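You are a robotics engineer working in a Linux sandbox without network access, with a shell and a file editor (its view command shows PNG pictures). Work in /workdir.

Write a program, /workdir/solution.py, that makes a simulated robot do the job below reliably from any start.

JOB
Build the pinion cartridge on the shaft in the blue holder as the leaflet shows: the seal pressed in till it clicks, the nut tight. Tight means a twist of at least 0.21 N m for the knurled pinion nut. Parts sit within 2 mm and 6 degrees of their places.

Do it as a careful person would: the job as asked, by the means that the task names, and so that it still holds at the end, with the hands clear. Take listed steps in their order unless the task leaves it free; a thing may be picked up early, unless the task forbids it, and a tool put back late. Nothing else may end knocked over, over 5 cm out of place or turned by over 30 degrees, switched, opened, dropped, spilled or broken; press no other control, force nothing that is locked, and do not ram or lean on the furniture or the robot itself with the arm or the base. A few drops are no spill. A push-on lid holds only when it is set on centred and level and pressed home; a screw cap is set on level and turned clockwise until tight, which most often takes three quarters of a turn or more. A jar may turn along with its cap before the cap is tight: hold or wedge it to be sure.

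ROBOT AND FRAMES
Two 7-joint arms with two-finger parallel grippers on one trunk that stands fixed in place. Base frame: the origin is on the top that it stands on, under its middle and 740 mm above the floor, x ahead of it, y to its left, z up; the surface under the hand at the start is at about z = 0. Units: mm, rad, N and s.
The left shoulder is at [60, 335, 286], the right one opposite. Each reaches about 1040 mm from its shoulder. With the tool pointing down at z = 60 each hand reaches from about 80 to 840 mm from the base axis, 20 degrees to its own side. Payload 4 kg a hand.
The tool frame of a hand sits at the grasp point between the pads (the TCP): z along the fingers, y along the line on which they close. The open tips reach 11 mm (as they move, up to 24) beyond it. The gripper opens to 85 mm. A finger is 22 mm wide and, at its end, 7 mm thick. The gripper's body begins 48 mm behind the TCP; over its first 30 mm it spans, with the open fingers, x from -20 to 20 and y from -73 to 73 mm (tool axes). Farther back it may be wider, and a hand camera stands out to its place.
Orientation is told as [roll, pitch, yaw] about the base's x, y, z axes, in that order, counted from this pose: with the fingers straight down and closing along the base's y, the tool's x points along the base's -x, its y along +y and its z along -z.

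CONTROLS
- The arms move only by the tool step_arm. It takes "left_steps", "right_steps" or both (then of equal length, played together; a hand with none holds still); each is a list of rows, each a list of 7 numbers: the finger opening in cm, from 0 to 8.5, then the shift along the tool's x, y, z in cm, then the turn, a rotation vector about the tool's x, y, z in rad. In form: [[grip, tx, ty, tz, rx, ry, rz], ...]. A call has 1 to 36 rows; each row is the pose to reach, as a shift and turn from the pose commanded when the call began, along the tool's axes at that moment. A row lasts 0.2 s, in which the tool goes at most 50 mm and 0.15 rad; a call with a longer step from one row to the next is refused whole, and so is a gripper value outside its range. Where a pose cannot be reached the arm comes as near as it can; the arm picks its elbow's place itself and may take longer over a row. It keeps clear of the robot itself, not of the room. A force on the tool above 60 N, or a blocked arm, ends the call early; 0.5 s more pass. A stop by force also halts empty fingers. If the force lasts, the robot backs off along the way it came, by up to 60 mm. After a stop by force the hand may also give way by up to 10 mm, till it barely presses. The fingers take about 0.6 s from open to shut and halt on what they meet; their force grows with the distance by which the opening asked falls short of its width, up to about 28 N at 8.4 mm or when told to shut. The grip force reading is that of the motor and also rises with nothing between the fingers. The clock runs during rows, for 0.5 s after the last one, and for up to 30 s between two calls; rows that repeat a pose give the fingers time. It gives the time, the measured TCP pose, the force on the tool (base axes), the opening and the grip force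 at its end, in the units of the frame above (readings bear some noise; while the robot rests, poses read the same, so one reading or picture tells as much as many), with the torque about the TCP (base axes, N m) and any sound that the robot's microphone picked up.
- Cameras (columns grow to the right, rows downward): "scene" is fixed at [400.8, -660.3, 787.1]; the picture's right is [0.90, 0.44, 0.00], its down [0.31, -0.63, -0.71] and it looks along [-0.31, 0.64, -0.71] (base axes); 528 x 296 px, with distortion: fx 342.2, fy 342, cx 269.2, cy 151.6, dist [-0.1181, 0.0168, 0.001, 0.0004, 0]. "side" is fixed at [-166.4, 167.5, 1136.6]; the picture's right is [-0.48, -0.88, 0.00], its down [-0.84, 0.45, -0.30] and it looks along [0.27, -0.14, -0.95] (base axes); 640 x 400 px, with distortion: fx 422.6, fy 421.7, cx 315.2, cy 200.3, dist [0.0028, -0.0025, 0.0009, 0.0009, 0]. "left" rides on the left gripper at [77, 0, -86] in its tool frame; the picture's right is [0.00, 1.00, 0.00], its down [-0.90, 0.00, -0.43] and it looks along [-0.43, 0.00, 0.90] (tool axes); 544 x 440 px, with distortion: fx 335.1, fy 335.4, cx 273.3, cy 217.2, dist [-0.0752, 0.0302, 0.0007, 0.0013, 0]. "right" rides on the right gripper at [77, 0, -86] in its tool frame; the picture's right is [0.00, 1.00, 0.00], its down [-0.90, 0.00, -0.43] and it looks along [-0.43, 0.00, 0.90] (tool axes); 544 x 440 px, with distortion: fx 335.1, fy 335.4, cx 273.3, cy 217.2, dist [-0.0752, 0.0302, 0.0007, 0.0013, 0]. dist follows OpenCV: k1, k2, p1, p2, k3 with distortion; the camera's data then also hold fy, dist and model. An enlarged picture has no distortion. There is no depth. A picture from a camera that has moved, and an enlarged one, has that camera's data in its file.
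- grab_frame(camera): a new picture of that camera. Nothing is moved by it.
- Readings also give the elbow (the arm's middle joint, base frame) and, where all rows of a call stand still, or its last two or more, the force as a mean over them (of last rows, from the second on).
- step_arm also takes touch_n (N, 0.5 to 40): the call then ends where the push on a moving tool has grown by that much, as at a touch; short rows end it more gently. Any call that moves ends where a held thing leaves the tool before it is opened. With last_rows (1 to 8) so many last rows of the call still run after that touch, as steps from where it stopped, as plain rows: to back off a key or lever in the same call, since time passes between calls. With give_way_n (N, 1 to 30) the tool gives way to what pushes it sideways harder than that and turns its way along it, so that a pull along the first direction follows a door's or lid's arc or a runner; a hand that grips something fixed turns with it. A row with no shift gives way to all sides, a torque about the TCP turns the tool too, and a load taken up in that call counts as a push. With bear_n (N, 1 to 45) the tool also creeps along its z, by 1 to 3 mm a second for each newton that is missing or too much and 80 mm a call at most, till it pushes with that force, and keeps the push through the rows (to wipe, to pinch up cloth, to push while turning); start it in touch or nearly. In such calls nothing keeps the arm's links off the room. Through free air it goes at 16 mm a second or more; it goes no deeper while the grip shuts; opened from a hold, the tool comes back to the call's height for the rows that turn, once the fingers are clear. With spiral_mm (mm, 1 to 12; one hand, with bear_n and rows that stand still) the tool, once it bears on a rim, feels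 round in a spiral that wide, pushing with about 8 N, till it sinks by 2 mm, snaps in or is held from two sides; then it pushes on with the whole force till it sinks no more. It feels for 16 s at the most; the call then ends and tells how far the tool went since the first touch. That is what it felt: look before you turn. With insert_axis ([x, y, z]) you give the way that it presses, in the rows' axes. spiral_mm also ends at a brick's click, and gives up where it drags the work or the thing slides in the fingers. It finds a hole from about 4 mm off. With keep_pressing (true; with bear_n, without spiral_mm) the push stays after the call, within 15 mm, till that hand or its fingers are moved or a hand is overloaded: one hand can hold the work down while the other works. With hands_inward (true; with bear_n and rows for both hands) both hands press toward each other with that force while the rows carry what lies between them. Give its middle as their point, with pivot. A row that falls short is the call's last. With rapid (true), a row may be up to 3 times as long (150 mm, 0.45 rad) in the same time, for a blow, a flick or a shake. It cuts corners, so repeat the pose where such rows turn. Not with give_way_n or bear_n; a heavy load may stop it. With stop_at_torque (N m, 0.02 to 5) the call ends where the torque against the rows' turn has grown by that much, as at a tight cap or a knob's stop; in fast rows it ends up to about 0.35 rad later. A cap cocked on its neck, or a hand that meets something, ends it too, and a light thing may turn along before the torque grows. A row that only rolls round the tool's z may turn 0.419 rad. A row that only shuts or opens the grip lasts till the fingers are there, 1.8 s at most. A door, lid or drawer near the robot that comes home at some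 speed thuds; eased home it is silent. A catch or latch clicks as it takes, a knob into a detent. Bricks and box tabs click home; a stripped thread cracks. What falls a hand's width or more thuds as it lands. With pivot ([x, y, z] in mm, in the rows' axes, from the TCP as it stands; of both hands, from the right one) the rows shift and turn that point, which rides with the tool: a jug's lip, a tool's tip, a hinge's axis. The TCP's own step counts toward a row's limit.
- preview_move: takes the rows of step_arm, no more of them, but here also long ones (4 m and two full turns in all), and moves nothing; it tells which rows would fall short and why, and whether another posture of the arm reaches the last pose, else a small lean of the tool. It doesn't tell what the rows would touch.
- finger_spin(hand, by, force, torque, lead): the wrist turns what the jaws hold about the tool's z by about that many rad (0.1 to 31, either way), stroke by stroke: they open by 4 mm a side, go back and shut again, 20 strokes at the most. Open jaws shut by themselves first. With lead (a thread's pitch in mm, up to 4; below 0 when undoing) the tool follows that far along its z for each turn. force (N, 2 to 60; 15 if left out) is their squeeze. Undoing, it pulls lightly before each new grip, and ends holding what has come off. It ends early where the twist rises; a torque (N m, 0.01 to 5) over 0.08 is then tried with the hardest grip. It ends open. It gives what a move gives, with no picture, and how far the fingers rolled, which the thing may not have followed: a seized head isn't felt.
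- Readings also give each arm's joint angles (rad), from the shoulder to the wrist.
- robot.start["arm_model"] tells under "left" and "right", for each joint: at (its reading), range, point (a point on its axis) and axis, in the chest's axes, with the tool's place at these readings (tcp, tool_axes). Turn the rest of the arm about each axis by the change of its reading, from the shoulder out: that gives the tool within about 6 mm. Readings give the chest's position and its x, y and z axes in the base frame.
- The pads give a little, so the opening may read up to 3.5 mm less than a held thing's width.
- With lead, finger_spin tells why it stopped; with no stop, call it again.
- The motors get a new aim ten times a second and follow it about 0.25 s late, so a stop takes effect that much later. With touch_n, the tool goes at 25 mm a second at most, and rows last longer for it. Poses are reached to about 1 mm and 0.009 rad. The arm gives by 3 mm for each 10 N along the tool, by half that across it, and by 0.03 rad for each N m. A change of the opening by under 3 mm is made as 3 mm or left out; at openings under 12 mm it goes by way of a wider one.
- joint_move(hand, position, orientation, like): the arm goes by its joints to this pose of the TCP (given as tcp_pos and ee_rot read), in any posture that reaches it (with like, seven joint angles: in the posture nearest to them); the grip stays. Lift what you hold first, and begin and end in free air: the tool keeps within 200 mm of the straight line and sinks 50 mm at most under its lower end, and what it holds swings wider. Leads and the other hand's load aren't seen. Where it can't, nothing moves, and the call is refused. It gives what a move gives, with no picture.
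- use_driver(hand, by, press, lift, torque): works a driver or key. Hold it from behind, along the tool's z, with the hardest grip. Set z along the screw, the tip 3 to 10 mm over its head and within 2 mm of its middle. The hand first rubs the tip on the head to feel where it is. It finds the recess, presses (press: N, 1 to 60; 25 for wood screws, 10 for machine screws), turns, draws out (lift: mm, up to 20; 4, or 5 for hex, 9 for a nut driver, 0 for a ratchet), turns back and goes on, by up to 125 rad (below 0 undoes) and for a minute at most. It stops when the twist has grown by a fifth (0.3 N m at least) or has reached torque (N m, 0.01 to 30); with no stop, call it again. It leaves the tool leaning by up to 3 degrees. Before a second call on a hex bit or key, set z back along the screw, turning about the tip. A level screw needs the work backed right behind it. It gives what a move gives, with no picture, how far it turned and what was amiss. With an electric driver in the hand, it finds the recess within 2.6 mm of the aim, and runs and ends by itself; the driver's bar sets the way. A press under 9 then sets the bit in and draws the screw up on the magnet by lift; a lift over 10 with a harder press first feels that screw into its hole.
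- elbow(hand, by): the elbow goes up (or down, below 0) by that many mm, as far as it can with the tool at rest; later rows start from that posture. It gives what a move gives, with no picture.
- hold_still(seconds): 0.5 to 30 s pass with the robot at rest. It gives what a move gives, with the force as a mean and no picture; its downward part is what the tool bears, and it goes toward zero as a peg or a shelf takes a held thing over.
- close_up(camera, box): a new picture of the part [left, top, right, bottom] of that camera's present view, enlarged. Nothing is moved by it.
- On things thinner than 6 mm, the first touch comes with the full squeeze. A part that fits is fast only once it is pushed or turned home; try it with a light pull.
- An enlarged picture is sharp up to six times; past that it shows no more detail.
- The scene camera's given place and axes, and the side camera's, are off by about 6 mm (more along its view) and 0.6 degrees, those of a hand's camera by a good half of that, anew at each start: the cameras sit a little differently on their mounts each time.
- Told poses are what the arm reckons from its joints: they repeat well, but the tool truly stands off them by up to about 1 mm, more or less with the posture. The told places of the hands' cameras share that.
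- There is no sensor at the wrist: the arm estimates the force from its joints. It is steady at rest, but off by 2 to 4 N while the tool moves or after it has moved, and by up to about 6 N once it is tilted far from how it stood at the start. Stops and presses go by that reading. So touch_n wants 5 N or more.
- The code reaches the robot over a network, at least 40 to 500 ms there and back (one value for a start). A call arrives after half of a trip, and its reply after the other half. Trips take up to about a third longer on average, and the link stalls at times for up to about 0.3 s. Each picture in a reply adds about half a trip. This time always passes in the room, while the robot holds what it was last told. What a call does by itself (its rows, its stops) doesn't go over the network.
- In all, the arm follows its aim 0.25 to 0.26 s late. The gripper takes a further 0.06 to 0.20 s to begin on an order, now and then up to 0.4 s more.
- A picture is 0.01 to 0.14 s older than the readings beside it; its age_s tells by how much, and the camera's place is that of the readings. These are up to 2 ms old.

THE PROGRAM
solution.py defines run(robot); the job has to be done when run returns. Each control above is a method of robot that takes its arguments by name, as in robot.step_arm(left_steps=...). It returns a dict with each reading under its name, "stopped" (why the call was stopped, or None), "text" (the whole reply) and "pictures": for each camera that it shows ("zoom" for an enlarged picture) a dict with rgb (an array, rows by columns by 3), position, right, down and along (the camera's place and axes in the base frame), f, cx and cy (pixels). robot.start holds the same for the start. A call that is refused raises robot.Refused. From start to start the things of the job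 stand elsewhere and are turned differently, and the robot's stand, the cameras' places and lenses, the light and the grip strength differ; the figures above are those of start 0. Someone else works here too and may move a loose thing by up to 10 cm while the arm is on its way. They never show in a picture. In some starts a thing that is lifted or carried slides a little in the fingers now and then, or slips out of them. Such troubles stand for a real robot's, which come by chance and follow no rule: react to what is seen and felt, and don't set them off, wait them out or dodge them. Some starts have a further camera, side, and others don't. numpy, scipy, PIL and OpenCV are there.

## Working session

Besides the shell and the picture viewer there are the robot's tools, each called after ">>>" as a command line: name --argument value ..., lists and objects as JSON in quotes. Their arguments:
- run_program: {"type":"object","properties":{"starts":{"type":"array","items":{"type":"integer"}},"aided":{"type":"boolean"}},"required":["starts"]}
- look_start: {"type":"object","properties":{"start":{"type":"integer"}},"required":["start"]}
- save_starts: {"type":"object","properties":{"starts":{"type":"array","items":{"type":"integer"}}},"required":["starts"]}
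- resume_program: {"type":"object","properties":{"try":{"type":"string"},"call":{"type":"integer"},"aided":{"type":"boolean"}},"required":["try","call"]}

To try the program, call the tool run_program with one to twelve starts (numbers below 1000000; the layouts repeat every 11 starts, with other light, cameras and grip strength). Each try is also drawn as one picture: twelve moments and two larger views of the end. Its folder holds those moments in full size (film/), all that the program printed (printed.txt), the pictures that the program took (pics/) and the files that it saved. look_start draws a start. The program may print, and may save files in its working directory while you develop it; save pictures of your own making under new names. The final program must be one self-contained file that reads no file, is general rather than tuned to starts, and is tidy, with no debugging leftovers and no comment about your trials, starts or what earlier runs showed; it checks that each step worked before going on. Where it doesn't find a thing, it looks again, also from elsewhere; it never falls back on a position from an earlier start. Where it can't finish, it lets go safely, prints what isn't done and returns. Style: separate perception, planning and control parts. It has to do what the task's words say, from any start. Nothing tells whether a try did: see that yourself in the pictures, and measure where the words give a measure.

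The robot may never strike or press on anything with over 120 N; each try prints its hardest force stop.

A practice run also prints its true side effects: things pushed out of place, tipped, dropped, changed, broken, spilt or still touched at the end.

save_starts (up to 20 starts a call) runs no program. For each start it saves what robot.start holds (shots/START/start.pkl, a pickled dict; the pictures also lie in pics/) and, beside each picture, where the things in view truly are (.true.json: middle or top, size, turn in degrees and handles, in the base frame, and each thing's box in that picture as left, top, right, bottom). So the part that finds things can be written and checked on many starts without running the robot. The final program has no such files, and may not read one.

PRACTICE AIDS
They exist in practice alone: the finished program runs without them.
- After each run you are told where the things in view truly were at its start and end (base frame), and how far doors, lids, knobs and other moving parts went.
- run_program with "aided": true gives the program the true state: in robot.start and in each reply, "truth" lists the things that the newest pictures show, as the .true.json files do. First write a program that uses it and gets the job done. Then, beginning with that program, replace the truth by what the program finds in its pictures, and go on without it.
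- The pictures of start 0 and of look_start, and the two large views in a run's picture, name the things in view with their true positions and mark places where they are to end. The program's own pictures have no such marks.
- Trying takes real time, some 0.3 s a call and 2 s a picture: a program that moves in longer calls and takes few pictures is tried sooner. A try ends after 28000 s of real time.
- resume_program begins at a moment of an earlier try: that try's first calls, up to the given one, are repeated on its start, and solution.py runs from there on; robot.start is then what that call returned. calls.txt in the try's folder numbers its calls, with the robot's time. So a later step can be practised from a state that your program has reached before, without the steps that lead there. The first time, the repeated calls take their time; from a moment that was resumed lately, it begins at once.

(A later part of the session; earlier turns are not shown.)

```bash
cd /workdir && cat src/control.py src/scout.py
```

```text
from plan import *
from parts import *


TOUCH = 6.0


class Trouble(Exception):
    """A step did not work out; the caller may try it another way."""


class Refusal(Trouble):
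    """The robot did not accept a call."""


class Dropped(Trouble):
    """The held part has left the fingers."""


class Arm:
    """Moves one hand in the base frame and keeps its latest readings."""

    def __init__(self, robot, planner, hand):
        self.robot, self.planner, self.hand = robot, planner, hand
        self.reading = robot.start
        self.aim, self.aim_axes = self.tcp, self.axes
        self.opening = min(self.width, 85.0)
        self.part = None
        self.lean = 0.0
        self.sounds = ''

    @property
    def tcp(self):
        return np.array(self.reading[self.hand + '_tcp_pos'], float)

    @property
    def axes(self):
        return from_rpy(self.reading[self.hand + '_ee_rot'])

    @property
    def width(self):
        return self.reading[self.hand + '_gripper_width']

    @property
    def force(self):
        return np.array(self.reading[self.hand + '_ft_force'], float)

    def call(self, control, **arguments):
        try:
            self.reading = getattr(self.robot, control)(**arguments)
        except self.robot.Refused as refusal:
            raise Refusal(f'{control} was refused: {refusal}') from None
        for hand in HANDS:
            self.planner.posture[hand] = np.array(self.reading[hand + '_joint angles'])
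        self.sounds += self.reading.get('heard') or ''
        stopped = self.reading['stopped']
        if stopped and self.part and 'left the tool' in stopped:
            self.aim, self.aim_axes = self.tcp, self.axes
            raise Dropped(f'the {self.part.name} slipped out of the fingers')
        return stopped

    def rows(self, poses):
        back = self.aim_axes.T
        return [[float(v) for v in (self.opening / 10, *(back @ (tcp - self.aim) / 10), *rotvec(back @ axes))]
                for tcp, axes in poses]

    def follow(self, poses, **options):
        """Run through the poses, one a row; returns why it stopped early, or None."""
        stopped = self.call('step_arm', **{self.hand + '_steps': self.rows(poses)}, **options)
        if stopped or 'bear_n' in options or np.linalg.norm(self.tcp - poses[-1][0]) > 3:
            line = poses[-1][0] - self.aim
            line = unit(line) if np.linalg.norm(line) > 0.5 else UP
            reached = self.aim + line * (line @ (self.tcp - self.aim))
            self.aim = reached if np.linalg.norm(reached - self.tcp) < 1.5 else self.tcp
            if np.linalg.norm(rotvec(self.aim_axes.T @ self.axes)) > 0.015:
                self.aim_axes = self.axes
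        else:
            self.aim, self.aim_axes = poses[-1]
        return stopped

    def line(self, tcp, axes=None, speed=150.0, spin=0.6, eased=False):
        """Poses along the straight line to a pose, at speed mm/s and spin rad/s; eased, they start and end softly."""
        turn = np.zeros(3) if axes is None else rotvec(axes @ self.aim_axes.T)
        count = max(np.linalg.norm(tcp - self.aim) / speed, np.linalg.norm(turn) / spin) / 0.2
        shares = np.linspace(0, 1, int(np.clip(np.ceil(1.5 * count + 3 if eased else count), 1, 36)) + 1)[1:]
        return [(self.aim + (tcp - self.aim) * share, rot(turn * share) @ self.aim_axes)
                for share in (shares ** 2 * (3 - 2 * shares) if eased else shares)]

    def move(self, tcp, axes=None, speed=150.0, spin=0.6):
        """A straight move through free air."""
        stopped = self.follow(self.line(tcp, axes, speed, spin, eased=self.part is not None))
        if stopped or np.linalg.norm(self.tcp - tcp) > 6:
            raise Trouble(f'the {self.hand} hand did not get to its aim: {stopped}')

    def rise(self, height, speed=120.0):
        """Go straight up to this height, or as far as the arm can."""
        for _ in range(3):
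            poses = self.line(np.append(self.aim[:2], height), speed=speed, eased=self.part is not None)
            if height < self.aim[2] + 1 or not self.follow(poses):
                return

    def feel(self, tcp, speed=12.0):
        """Go slowly toward a point; returns whether something was touched on the way."""
        return self.follow(self.line(tcp, speed=speed), touch_n=TOUCH) is not None

    def wind(self, height, size):
        """Feel down to this height in small circles, so that a close fit finds its way before it catches."""
        shares, top = np.linspace(0, 1, 37)[1:], self.aim
        radii = size * np.minimum(1, 9 * np.minimum(shares, 1 - shares))
        shifts = np.stack([radii * np.cos(9 * np.pi * shares), radii * np.sin(9 * np.pi * shares), shares * (height - top[2])], 1)
        self.follow([(top + shift, self.aim_axes) for shift in shifts], touch_n=TOUCH)

    def bear(self, force, poses=None):
        """Push along the fingers with this force, while standing still or running through the poses."""
        self.follow(poses or [(self.aim, self.aim_axes)] * 8, bear_n=force)

    def arc(self, centre, angles):
        """Poses turned by these angles about the upright through centre."""
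        return [(centre + turn @ (self.aim - centre), turn @ self.aim_axes) for turn in rot(np.outer(angles, UP))]

    def stir(self, centre, size):
        """Circle by up to size mm and rock about the upright through centre, ending where it began."""
        angles = np.linspace(0, 2 * np.pi, 17)[1:]
        shifts = size * np.sin(angles / 2)[:, None] * np.stack([np.cos(2 * angles), np.sin(2 * angles), 0 * angles], 1)
        poses = self.arc(centre, 0.13 * size * np.sin(angles))
        self.follow([(tcp + shift, axes) for (tcp, axes), shift in zip(poses, shifts)])

    def grip(self, opening):
        if abs(opening - self.opening) > 0.5:
            self.opening = float(np.clip(opening, 0, 85))
            self.follow([(self.aim, self.aim_axes)] * 2)

    def release(self):
        """Open the fingers just clear of the held part."""
        part, self.part = self.part, None
        self.grip(part.width + 14)

    def spin(self, angle, torque):
        """Turn a nut on with the wrist; returns how far the fingers rolled and whether the torque was reached."""
        stopped = self.call('finger_spin', hand=self.hand, by=angle, force=20, torque=torque, lead=NUT_PITCH) or ''
        self.aim, self.aim_axes, self.opening = self.tcp, self.axes, self.width
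        return abs(self.reading['fingers rolled']), 'twist' in stopped

    def glide(self, posture):
        """Take the tool in rows along the path that it has when the joints go straight to this posture."""
        start = self.planner.posture[self.hand]
        path = np.linspace(start, posture, int(np.abs(posture - start).sum() / 0.045) + 2)
        poses = list(zip(*self.planner.arms[self.hand].forward(path)[2:]))
        for first in range(0, len(poses), 36):
            if self.follow(poses[first:first + 36]) or np.linalg.norm(self.tcp - poses[:first + 36][-1][0]) > 6:
                raise Trouble(f'the {self.hand} arm fell short on its way')

    def swing(self, posture):
        """Go by the joints to this posture; close by the robot's own body, where that is refused, go in rows."""
        _, _, tcp, axes = self.planner.arms[self.hand].forward(posture)
        try:
            stopped = self.call('joint_move', hand=self.hand, position=tcp[0].tolist(),
                                orientation=to_rpy(axes[0]).tolist(), like=posture.tolist())
        except Refusal:
            if (posture * self.planner.posture[self.hand])[1::4].min() < 0.03:
                raise
            return self.glide(posture)
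        self.aim, self.aim_axes = (self.tcp, self.axes) if stopped else (tcp[0], axes[0])
        if stopped or np.linalg.norm(self.tcp - tcp[0]) > 6:
            raise Trouble(f'the {self.hand} arm was stopped on its way: {stopped}')

    def travel(self, posture):
        """Find a clear way to the posture and take it."""
        planner = self.planner
        if np.abs(posture - planner.posture[self.hand]).max() < 0.004:
            return
        shape = hand_balls(self.width, self.part and (self.part.radius, max(self.part.hold, 0)))
        legs = planner.route(self.hand, posture, shape, np.vstack([planner.things, planner.tower]))
        if legs is None:
            raise Trouble(f'no clear way for the {self.hand} arm')
        for leg in legs:
            self.swing(leg)
from control import *
from vision import *
from tactics import *


class Scout:
    """Takes the hands, and with them the cameras, to where they are needed."""

    def __init__(self, robot, planner, arms, bench, tactics):
        self.robot, self.planner, self.arms, self.bench, self.tactics = robot, planner, arms, bench, tactics
        self.mounts = {}

    def go(self, arm, postures):
        """Take the arm to the first of these postures, after moving the other one out of the way of all."""
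        idle = self.arms[HANDS[arm.hand == 'left']]
        way = np.linspace(self.planner.posture[arm.hand], postures[0], 5)
        for rest in self.planner.rests(idle.hand, np.vstack([way[1:], postures]))[:4]:
            with suppress(Trouble):
                idle.travel(rest)
                break
        arm.travel(postures[0])

    def take(self, stances, opening=None):
        """Go to the start of the best stance to which there is a way; returns its arm and the stance."""
        for _ in range(min(len(stances), 5)):
            stance = min(stances, key=self.planner.effort)
            arm = self.arms[stance.hand]
            try:
                arm.grip(opening or arm.opening)
                self.go(arm, stance.postures)
                return arm, stance
            except Dropped:
                raise
            except Trouble:
                log('take failed', sys.exc_info()[1], stance.postures[0])  # dbg
                self.planner.missed.append(stance.postures[0])
        raise Trouble('no arm can get there')

    def look(self, arm, point=None, radius=None):
        """A picture from the resting hand; enlarged about a point if one is given."""
        arm.call('hold_still', seconds=0.5)
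        return self.picture(arm, point, radius)

    def picture(self, arm, point=None, radius=None):
        pose = camera_pose(arm.tcp, arm.axes, self.mounts.get(arm.hand, np.zeros(6)))
        if point is None:
            return View(self.robot.grab_frame(camera=arm.hand)['pictures'][arm.hand], pose)
        whole = View(self.robot.start['pictures'][arm.hand], pose)
        size = np.array(whole.rgb.shape[1::-1])
        half = size / 2 * np.clip(2 * radius * whole.scale(point) / size[1], 1 / 6, 0.99)
        middle = np.clip(whole.project(point), half, size - half)
        box = [int(round(v)) for v in (*(middle - half), *(middle + half))]
        return View(self.robot.close_up(camera=arm.hand, box=box)['pictures']['zoom'], pose)

    def outlooks(self, hand):
        """Random postures from which the hand's camera looks down on the bench, with the camera's poses."""
        planner, kin, count = self.planner, self.planner.arms[hand], 1500
        draw = planner.random.uniform
        tcp = draw((*planner.room[0], 235), (*planner.room[1], 310), (count, 3))
        axes = rot(draw(-np.pi, np.pi, (count, 1)) * UP) @ TOOL_DOWN @ rot(draw(0.15, 0.7, (count, 1)) * [0, 1, 0])
        reach = np.linalg.norm(tcp - kin.hand * axes[:, :, 2] - kin.shoulder, axis=1)
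        q = kin.seeds(tcp, axes, *np.zeros((3, count)))[(reach > 250) & (reach < 710)]
        q = q[kin.slack(q) > 0.15]
        q = q[planner.gap(hand, q, hand_balls(85), np.vstack([planner.things, planner.tower]), table=True) > 30]
        _, _, tcp, axes = kin.forward(q)
        return q, tcp + axes @ CAMERA_PLACE, axes @ CAMERA_AXES

    def chances(self, eyes, cameras, spots, hand=None):
        """The chance that a thing at each spot is made out from each camera pose; with hand, past the robot too."""
        rays = spots - eyes[:, None]
        x, y, z = np.moveaxis(rays @ cameras, -1, 0)
        framed = (np.abs(x) < 0.72 * z) & (y > -0.56 * z) & ((y < 0.08 * z) | (y < 0.42 * z) & (np.abs(x) < 0.22 * z))
        chance = framed * np.interp(-unit(rays)[..., 2], np.cos(np.radians([48, 38, 24])), [0, 0.5, 0.92])
        if hand:
            idle = HANDS[hand == 'left']
            bodies = np.vstack([self.planner.body(idle, self.planner.posture[idle]), MAST_BALLS])
            posts = np.vstack([self.planner.fixed_posts, self.planner.tower])
            for eye, row in zip(eyes, chance):
                line = eye + np.linspace(0.1, 0.97, 12)[:, None] * (spots[row > 0] - eye)[:, None]
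                row[row > 0] *= np.minimum(post_gap(line, posts).min((1, 2)), ball_gap(line, bodies).min((1, 2))) > 15
        return chance

    def next_outlook(self, spots, weights):
        """Move one of the cameras to where it stands to find the most for the way; returns its arm."""
        planner, options = self.planner, []
        for hand in HANDS:
            q, eyes, cameras = self.outlooks(hand)
            way = 1.5 + planner.travel(q, planner.posture[hand])
            best = np.argsort(-(self.chances(eyes, cameras, spots) @ weights) / way)[:40]
            gains = self.chances(eyes[best], cameras[best], spots, hand) @ weights / way[best]
            options += [(gain, hand, posture) for gain, posture in zip(gains, q[best])]
        for _, hand, posture in sorted(options, key=lambda option: -option[0])[:10]:
            with suppress(Trouble):
                self.arms[hand].grip(85)
                self.go(self.arms[hand], posture[None])
                return self.arms[hand]
        raise Trouble('there is no place to look from')

    def scan(self, arm, view, parts):
        """Take a close look at whatever in the view may be one of these parts, and note where they lie."""
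        bench, tried = self.bench, []
        for near in candidates(view, parts):
            known = tried + list(bench.places.values())
            if any(np.hypot(*(near - foot)[:2]) < 22 for foot in known) or not bench.may_hold_part(near):
                continue
            tried.append(near)
            part, foot, score = recognise(self.picture(arm, near + 15 * UP, 48), near)
            if score > (0.85 if part in bench.places else 0.52) and part not in bench.fitted:
                bench.note(part, foot)
            if all(part in bench.places for part in parts):
                return

    def search(self, parts, views=12):
        """Look over the bench, from one place after another, till the holder and these parts are found."""
        bench = self.bench
        spots = np.mgrid[-150:520:30, -900:901:30, 10:11].reshape(3, -1).T.astype(float)
        spots = spots[post_gap(spots, self.planner.fixed_posts).min(1) > 15]
        unseen = np.ones(len(spots))
        for _ in range(views):
            missing = [part for part in parts if part not in bench.places]
            if bench.tip is not None and not missing:
                return
            weights = unseen * bench.likelihood(spots, missing)
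            wanted = weights > 0.02 * weights.max()
            arm = self.next_outlook(spots[wanted], weights[wanted])
            view = self.look(arm)
            holder = find_holder(view) if bench.tip is None else None
            log('survey', arm.hand, view.eye, holder)  # dbg
            if holder:
                bench.note_holder(*holder)
            self.scan(arm, view, missing)
            unseen *= 1 - self.chances(view.eye[None], view.axes[None], spots, arm.hand)[0]

    def calibrate(self, hand):
        """Learn how the hand's camera sits, from several views of the shaft's tip, if that is within its reach."""
        stances = self.tactics.round_tip(hand)
        if not stances:
            return
        arm, stance = self.take(stances, 85)
        tip, shots = self.bench.tip, []
        for k, (tcp, axes) in enumerate(zip(stance.points, stance.turns)):
            arm.move(tcp, axes)
            if k == 2:
                continue
            view = self.look(arm, tip, 18 if shots else 30)
            seen = locate(view, TIP_RINGS, tip, 8 if shots else 16, (-5, 0, 5), rise=10)
            log('calib', seen.foot, seen.match)  # dbg
            if seen.match > 0.7:
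                tip = seen.foot
                shots.append((arm.tcp, arm.axes, (seen.foot - view.eye) @ view.axes))
        mount, tip, agreeing = fit_mount(shots) if shots else (None, None, 0)
        log('calibrated', hand, len(shots), mount, tip, agreeing)  # dbg
        if agreeing < 5:
            raise Trouble("the shaft's tip did not show clearly")
        self.mounts[hand] = mount
        self.bench.tip = np.append(tip[:2], SHAFT_TOP)
        self.bench.update()
```

```bash
cd /workdir && cat src/job.py src/dbg.py
```

```text
import sys
from contextlib import suppress
from functools import partial
from scout import *

ATTEMPTS = 8
CLEAR_HEIGHT = 195.0    # the TCP's height at which fingers and part are clear of the shaft
NUT_TORQUES = (0.3, 0.25)


class Job:
    """Builds the cartridge step by step; each step checks its result and raises Trouble where it failed."""

    def __init__(self, robot):
        self.planner = Planner(robot.start)
        self.arms = {hand: Arm(robot, self.planner, hand) for hand in HANDS}
        self.bench = Bench(self.planner)
        self.tactics = Tactics(self.planner, self.bench)
        self.scout = Scout(robot, self.planner, self.arms, self.bench, self.tactics)

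    def steps(self):
        yield 'find the holder and the parts', self.survey
        for part in LEAFLET_ORDER:
            yield f'fit the {part.name}', partial(self.fit, part)
            if part is SEAL:
                yield 'press the seal in', self.press_seal
        yield 'tighten the nut', self.tighten

    def persist(self, name, step):
        """Try a step till it works, each time another way; returns whether it did."""
        self.planner.missed.clear()
        for attempt in range(ATTEMPTS):
            self.planner.whim = 0.6 * attempt
            try:
                step()
                return True
            except Trouble as trouble:
                print(f'Trying to {name}: {trouble}.')
                log('TROUBLE', name, trouble)  # dbg
                self.empty_hands()
        return False

    def survey(self):
        self.scout.search(LEAFLET_ORDER)
        if self.bench.tip is None or len(self.bench.places) < len(LEAFLET_ORDER) - 1:
            raise Trouble('not everything was found')
        self.bench.close_survey()

    def fit(self, part):
        """Bring a part to the shaft, unless it has got there already, and see that it lies in its place."""
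        bench = self.bench
        seen = self.inspect(part, part.seat) if bench.may_be_on_shaft(part) else None
        if seen is None:
            arm, phase = self.fetch(part)
            self.mount(arm, part, phase)
            seen = self.inspect(part, part.seat, arm if abs(arm.lean - LOOK_LEANS[0]) < 0.16 else None)
        if seen is None:
            raise Trouble('it does not show on the shaft')
        if seen.foot[2] > part.seat + 3.5:
            self.press(seen.foot[2] + part.height, max(part.rings[0][0] + part.rings[-1][0] - 4, 27), (8,))
            raise Trouble('it sat too high and was nudged down')
        bench.fitted.append(part)
        bench.update()

    def fetch(self, part):
        """Get the part into a hand, held so that it can go on the shaft."""
        bench, ready = self.bench, self.scout.mounts
        self.scout.search([part])
        if part not in bench.places:
            raise Trouble('it was not found')
        if bench.places[part][2] < part.shelf - 7:
            flat, rib = part.lying_flat(), bench.first_places[part]
            self.set_down(self.pick(flat, self.tactics.shift(flat, rib, np.radians([0, 5, -5, 10]), ready))[0], rib)
        stances = self.tactics.carry(part, bench.places[part], ready)
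        if all(map(self.planner.misses, stances)):
            stances, spot = self.tactics.relay(part, ready)
            log('RELAY', spot)  # dbg
            self.set_down(self.pick(part, stances)[0], spot)
            stances = self.tactics.carry(part, spot, ready)
        return self.pick(part, stances)

    def sight_loose(self, arm, part, within):
        """Look at a part that lies under the hand, and note its exact place."""
        bench, foot = self.bench, self.bench.places[part]
        view = self.scout.look(arm, foot + part.height * UP, part.radius + within + 2)
        seen = locate(view, part.rings, foot, within, (0, -foot[2]) if foot[2] else (0,), rise=5)
        log('loose', seen.foot, seen.match, seen.ring_match)  # dbg
        if seen.match < 0.5:
            bench.forget(part)
            raise Trouble('it is no longer where it was')
        other_level = arm.hand in self.scout.mounts and abs(seen.foot[2] - foot[2]) > 4
        bench.note(part, view.level(seen.foot, max(seen.foot[2], 0) if other_level else foot[2]))
        return view, seen

    def pick(self, part, stances):
        """Take a loose part; returns the arm and the turn from the tool's yaw to the part's bolt holes."""
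        bench = self.bench
        if stances and stances[0].hand not in self.scout.mounts:
            self.scout.calibrate(stances[0].hand)
        arm, stance = self.scout.take(stances, part.width + 14)
        log('pick', arm.hand, stance.yaw, stance.lean, stance.cost, stance.postures[0])  # dbg
        offset = hold_offset(stance.turns[0], stance.lean, part)
        view, seen = self.sight_loose(arm, part, 14)
        phase = hole_phase(view, part, seen)[0] - stance.yaw if part.holes else 0.0
        hold = bench.places[part] + offset
        arm.move(hold + (part.height - part.hold + 12) * UP)
        if arm.feel(hold, speed=22) and arm.tcp[2] > hold[2] + 1.5:
            bench.forget_around(hold)
            raise Trouble('the fingers met something on the way down')
        self.sight_loose(arm, part, 6)
        if np.linalg.norm(bench.places[part] + offset - hold) > (2.5 if arm.hand in self.scout.mounts else 4):
            raise Trouble('it has shifted between the fingers')
        arm.grip(part.width - part.squeeze)
        bench.forget(part)
        if not holds(part, arm.width):
            raise Trouble(f'the fingers closed to {arm.width:.0f} mm, which is not its width')
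        arm.part, arm.lean = part, stance.lean
        arm.move(hold + 15 * UP, speed=30)
        arm.move(stance.points[0], speed=80)
        return arm, phase

    def set_down(self, arm, spot):
        """Put the held part down gently on a free spot."""
        part = arm.part
        _, stance = self.scout.take(self.tactics.on_bench(arm.hand, part, spot, [arm.lean]))
        arm.move(stance.points[1] + 5 * UP)
        arm.feel(stance.points[2] - 1.5 * UP)
        arm.release()
        self.bench.note(part, spot)
        arm.move(stance.points[0])

    def sight_held(self, arm, part):
        """The held part, and the shaft's tip seen through its bore."""
        foot = arm.tcp - hold_offset(arm.axes, arm.lean, part)
        view = self.scout.look(arm, foot + part.height * UP, min(part.radius, 30) + 7)
        squash = arm.axes @ np.diag([1, (arm.width + 1) / part.width if part is SEAL else 1, 1]) @ arm.axes.T
        held = locate(view.unsquashed(foot, squash), part.rings, foot, 6, (0, -4), rise=2.5, sway=0.02)
        held.foot = foot + squash @ (held.foot - foot)
        tip = locate(view, TIP_RINGS, self.bench.tip, 3, rise=0.3)
        log('held', held.foot - foot, np.degrees(held.tilt), held.match, 'tip', tip.foot, tip.match)  # dbg
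        return view, held, tip

    def align(self, arm, part, height, least_match):
        """Centre the held part on the shaft with its foot at this height; returns its last sighting."""
        bench = self.bench
        for count in range(7):
            view, held, tip = self.sight_held(arm, part)
            if held.match < least_match:
                raise Trouble('it does not sit in the fingers as it should')
            bench.note_tip(tip)
            miss = (bench.tip - held.foot) * [1, 1, 0]
            turn = wrap(bench.phase - hole_phase(view, part, held)[0], SIXTH) if part is FLANGE else 0.0
            log('miss', miss, np.degrees(turn))  # dbg
            centred = max(np.linalg.norm(miss), 13 * abs(turn)) < (0.25 if part.gate else 0.4) + 0.06 * count
            if centred and tip.match > 0.45 and held.foot[2] < height + 6:
                return held
            (aim, axes), = arm.arc(held.foot, [turn])
            aim = aim + 0.75 * miss + (height - held.foot[2]) * UP
            # Each correction ends with the same short descent, so that the joints' play is taken up as on the way down.
            arm.follow(arm.line(aim + 6 * UP, axes, speed=40, eased=True) + [(aim + rise * UP, axes) for rise in (3, 0)])
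        raise Trouble('it could not be centred on the shaft')

    def lower(self, arm, part):
        """Feel the held part down the shaft; where it catches, centre it anew and ease it past."""
        lowest = max(part.seat - 2, part.ledge + 1.5 + part.bite - part.hold)
        height, least_match = part.hover, 0.45
        for count in range(4):
            held = self.align(arm, part, height, least_match)
            above, least_match = arm.tcp[2] - held.foot[2], max(least_match, held.match - 0.2)
            if part.gate:
                arm.feel(np.append(arm.aim[:2], min(part.gate + 2.5 + above, arm.aim[2])))
                arm.wind(part.gate - 2.5 + above, 0.8)
                log('wound', arm.tcp[2] - above, arm.force)  # dbg
            for stir in (0, 0.6, 1.2)[:count + 1]:
                if stir:
                    arm.stir(self.bench.axis, stir)
                arm.feel(np.append(arm.aim[:2], lowest + above))
                caught = arm.tcp[2] - above
                log('down', caught, 'wanted', lowest, arm.force)  # dbg
                if caught < max(lowest, part.seat) + 2.5:
                    return
            height = caught + 3 if caught > 110 else part.hover
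            arm.rise(height + above, speed=40)
        raise Trouble('it does not go down the shaft')

    def mount(self, arm, part, phase):
        """Carry the held part over the shaft, lower it to its place and let go."""
        bench = self.bench
        yaws = bench.phase - phase + SIXTH * np.arange(6) if part.holes else ALL_YAWS
        _, stance = self.scout.take(self.tactics.on_shaft(arm.hand, part, yaws, [arm.lean]))
        log('mount', stance.yaw, stance.cost, stance.postures[0])  # dbg
        arm.move(stance.points[0] - 24 * UP, speed=80)
        self.lower(arm, part)
        self.sight_held(arm, part)  # dbg
        if part is NUT:
            arm.follow(arm.arc(bench.axis + arm.aim - arm.tcp, np.linspace(0, -NUT_FIRST_TURN, 15)[1:]))
        arm.release()
        bench.last_places[part] = bench.axis
        arm.move(np.append(arm.aim[:2], max(arm.aim[2] + 20, 150)))

    def inspect(self, part, seat, arm=None):
        """Look down on the shaft, by default with the nearest camera; returns the part's sighting there, or None."""
        bench = self.bench
        if arm is None:
            arm, _ = self.scout.take(self.tactics.over_shaft(self.scout.mounts, (170,), 85), 85)
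        view = self.scout.look(arm, bench.axis + (seat + part.height) * UP, min(part.radius, 30) + 10)
        bench.note_tip(locate(view, TIP_RINGS, bench.tip, 4, rise=0.3))
        phase, clear = spline_phase(view, bench.tip)
        if clear > 0.2 and LEAFLET_ORDER.index(part) < LEAFLET_ORDER.index(FLANGE):
            bench.phase = phase
        seen = sight_on_shaft(view, part, bench.axis + seat * UP)
        log('inspect', part.name, seen and (seen.foot - bench.axis - seat * UP), seen and seen.score, 'tip', bench.tip, np.degrees(phase), clear)  # dbg
        arm.rise(CLEAR_HEIGHT)
        return seen

    def press(self, top, opening, forces):
        """Push down with both finger tips on what lies at this height, harder and harder till it clicks."""
        arm, stance = self.scout.take(
            self.tactics.over_shaft(self.scout.mounts, (170, top + 8, top - 5), opening), opening)
        arm.move(stance.points[1])
        arm.feel(stance.points[2])
        for force in forces:
            arm.bear(force)
            log('pressed', force, arm.tcp[2] - stance.points[2][2] + top - 5, arm.sounds)  # dbg
            if 'snap' in arm.sounds:
                break
        arm.rise(CLEAR_HEIGHT)

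    def press_seal(self):
        self.press(SEAL.seat + 10, PRESS_OPENING, (24, 32, 40))
        if not any('snap' in arm.sounds for arm in self.arms.values()):
            raise Trouble('no click was heard')

    def tighten(self):
        """Run the nut down, stroke by stroke, till the wrist feels the torque twice with the nut at the bottom."""
        arm, stance = self.scout.take(self.tactics.round_nut(self.scout.mounts), NUT.width + 16)
        log('spin', arm.hand, stance.yaw, stance.lean, stance.cost, stance.postures[1])  # dbg
        turned, stops = 0.0, 0
        while stops < 2 and turned < 60:
            arm.move(stance.points[1], stance.turns[1], spin=0.7)
            rolled, stopped = arm.spin(2.3 if stance.lean else 7.0, NUT_TORQUES[turned > 44])
            turned, stops = turned + max(rolled, 0.5), stops + 1 if stopped else 0
            log('spun', rolled, stopped, turned, nut_truth(self))  # dbg
        arm.rise(CLEAR_HEIGHT)
        if stops < 2:
            raise Trouble('it did not get tight')
        seen = self.inspect(NUT, NUT_TIGHT)
        if seen is None or seen.foot[2] > NUT_TIGHT + 3:
            raise Trouble('it is not down on the washer')

    def empty_hands(self):
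        """Put down what the hands still hold, and lift them clear."""
        bench = self.bench
        for arm in self.arms.values():
            part = arm.part
            with suppress(Trouble):
                if part and holds(part, arm.width):
                    arm.rise(CLEAR_HEIGHT, speed=60)
                    for spot in [bench.last_places[part], *bench.free_spots(part, arm.tcp)[:12:3]]:
                        if self.tactics.on_bench(arm.hand, part, spot, [arm.lean]):
                            self.set_down(arm, spot)
                            break
            if arm.part:
                bench.last_places[part] = arm.tcp
                arm.release()
            elif arm.width > arm.opening + 2:
                arm.grip(arm.width + 14)
            with suppress(Trouble):
                arm.rise(CLEAR_HEIGHT)

    def stand_clear(self):
        self.empty_hands()
        for arm in self.arms.values():
            with suppress(Trouble):
                arm.rise(CLEAR_HEIGHT + 70)


def holds(part, reading):
    """Whether the fingers stand as they do with this part between them; the soft seal gives way to them."""
    return part is SEAL or -4 < reading - part.width < 1.5


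def run(robot):
    robot = spy(robot)  # dbg
    job = Job(robot)
    steps = list(job.steps())
    steps = resume(job, robot, steps)  # dbg
    while steps and job.persist(*steps[0]):
        checkpoint(job, robot, steps)  # dbg
        del steps[0]
    job.stand_clear()
    print('Not done: ' + ', '.join(name for name, _ in steps) + '.' if steps else 'The cartridge is built.')
import pickle
import time
import re
import os
import sys
from control import *
LOG = open('log.txt', 'a', buffering=1)
RESUME = None
NAMES = dict(zip(LEAFLET_ORDER, ['brass depth shim', 'large bearing cone', 'large bearing cup', 'black spacer sleeve', 'red bearing cage', 'small bearing cup', 'small bearing cone', 'black oil slinger', 'green oil seal', 'splined drive flange', 'pinion washer', 'knurled pinion nut']))


def log(*a):
    print(*[np.round(x, 3 if x.size == 6 else 2).tolist() if isinstance(x, np.ndarray) else (round(float(x), 3) if isinstance(x, (float, np.floating)) else x) for x in a], file=LOG)


def caller_tag():
    f, names, part = sys._getframe(2), [], None
    while f:
        if f.f_code.co_name not in ('picture', 'look'):
            names.append(f.f_code.co_name)
        if part is None and f.f_code.co_name != 'scan' and isinstance(f.f_locals.get('part'), Part):
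            part = f.f_locals['part']
        f = f.f_back
    return names[0] + (' ' + part.name if part else '')


class Spy:
    """Logs every call."""
    def __init__(self, robot):
        self.r, self.start, self.Refused, self.truth, self.n, self.last = robot, robot.start, robot.Refused, {}, 0, robot.start
        self.note(robot.start)

    def note(self, r):
        for t in r.get('truth') or []:
            self.truth[t['name']] = t

    def __getattr__(self, name):
        def f(**k):
            self.n += 1
            try:
                r = getattr(self.r, name)(**k)
            except self.Refused as e:
                log(self.n, name, 'REFUSED', e)
                raise
            self.note(r)
            if 'left_tcp_pos' in r:
                self.last = r
                h = k.get('hand') or ('left' if 'left_steps' in k else 'right')
                o = {a: b for a, b in k.items() if not a.endswith('_steps') and a not in ('hand', 'position', 'orientation', 'like')}
                snd = [l for l in r['text'].split('\n') if not re.match(r'(left|right|time_s|chest|truth)', l)]
                log('  ', self.n, name, h, o or '', 't', r['time_s'], r[h + '_tcp_pos'], r[h + '_ee_rot'], 'F', r[h + '_ft_force'], 'w', r[h + '_gripper_width'], r[h + '_grip_force'], ' | '.join(snd)[:400])
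            else:
                tag = caller_tag()
                for cam, p in r.get('pictures', {}).items():
                    p = dict(p, tag=tag, camera=k['camera'], truth=r.get('truth'), reading={a: b for a, b in self.last.items() if a.startswith(('left', 'right', 'time'))})
                    p['rgb'] = None
                    pickle.dump(p, open(f'v{self.n:03d}.pkl', 'wb'))
                    t = [t for t in r.get('truth') or [] for q, n in NAMES.items() if n == t['name'] and tag.endswith(' ' + q.name)]
                    log('  ', self.n, name, k, tag)
                    if t:
                        log('    truth', self.n, [t[0][a] for a in ('centre', 'yaw', 'tilt', 'foot_top_z')])
            return r
        return f


def spy(robot):
    if RESUME:
        ck = pickle.load(open(RESUME, 'rb'))
        robot.start = {**ck['start'], **{k: v for k, v in robot.start.items() if k != 'pictures'}}
    return Spy(robot)


def checkpoint(job, robot, steps):
    b = job.bench
    named = lambda d: {p.name: f for p, f in d.items()}
    k = 16 - len(steps)
    pickle.dump(dict(n=robot.n, left=len(steps) - 1, start=robot.start, tip=b.tip, phase=b.phase, hy=b.holder_yaw, places=named(b.places), first=named(b.first_places), last=named(b.last_places), fitted=[p.name for p in b.fitted], mounts=job.scout.mounts, room=job.planner.room, strip=job.planner.strip), open(f'ck_{k}.pk', 'wb'))
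    log('===== DONE', steps[0][0], 'ck', k, 'call', robot.n, 't', robot.last['time_s'], 'cpu', round(time.process_time()))


def resume(job, robot, steps):
    if not RESUME:
        return steps
    ck, b, pl = pickle.load(open(RESUME, 'rb')), job.bench, job.planner
    robot.n = ck['n']
    by = {p.name: p for p in LEAFLET_ORDER}
    b.tip, b.phase, b.holder_yaw = ck['tip'], ck['phase'], ck['hy']
    b.places, b.first_places, b.last_places = ({by[n]: f for n, f in ck[k].items()} for k in ('places', 'first', 'last'))
    b.fitted = [by[n] for n in ck['fitted']]
    job.scout.mounts, pl.room, pl.strip, pl.floor = ck['mounts'], ck['room'], ck['strip'], 0
    b.update()
    return steps[-ck['left']:]


def nut_truth(job):
    r = job.scout.robot
    if not r.truth:
        return ''
    r.grab_frame(camera=min(job.arms.values(), key=lambda a: np.linalg.norm(a.tcp - job.bench.tip)).hand)
    return [r.truth[n][k] for n, k in ((NAMES[NUT], 'yaw'), (NAMES[NUT], 'foot_top_z'), ('pinion shaft', 'yaw'))]
```

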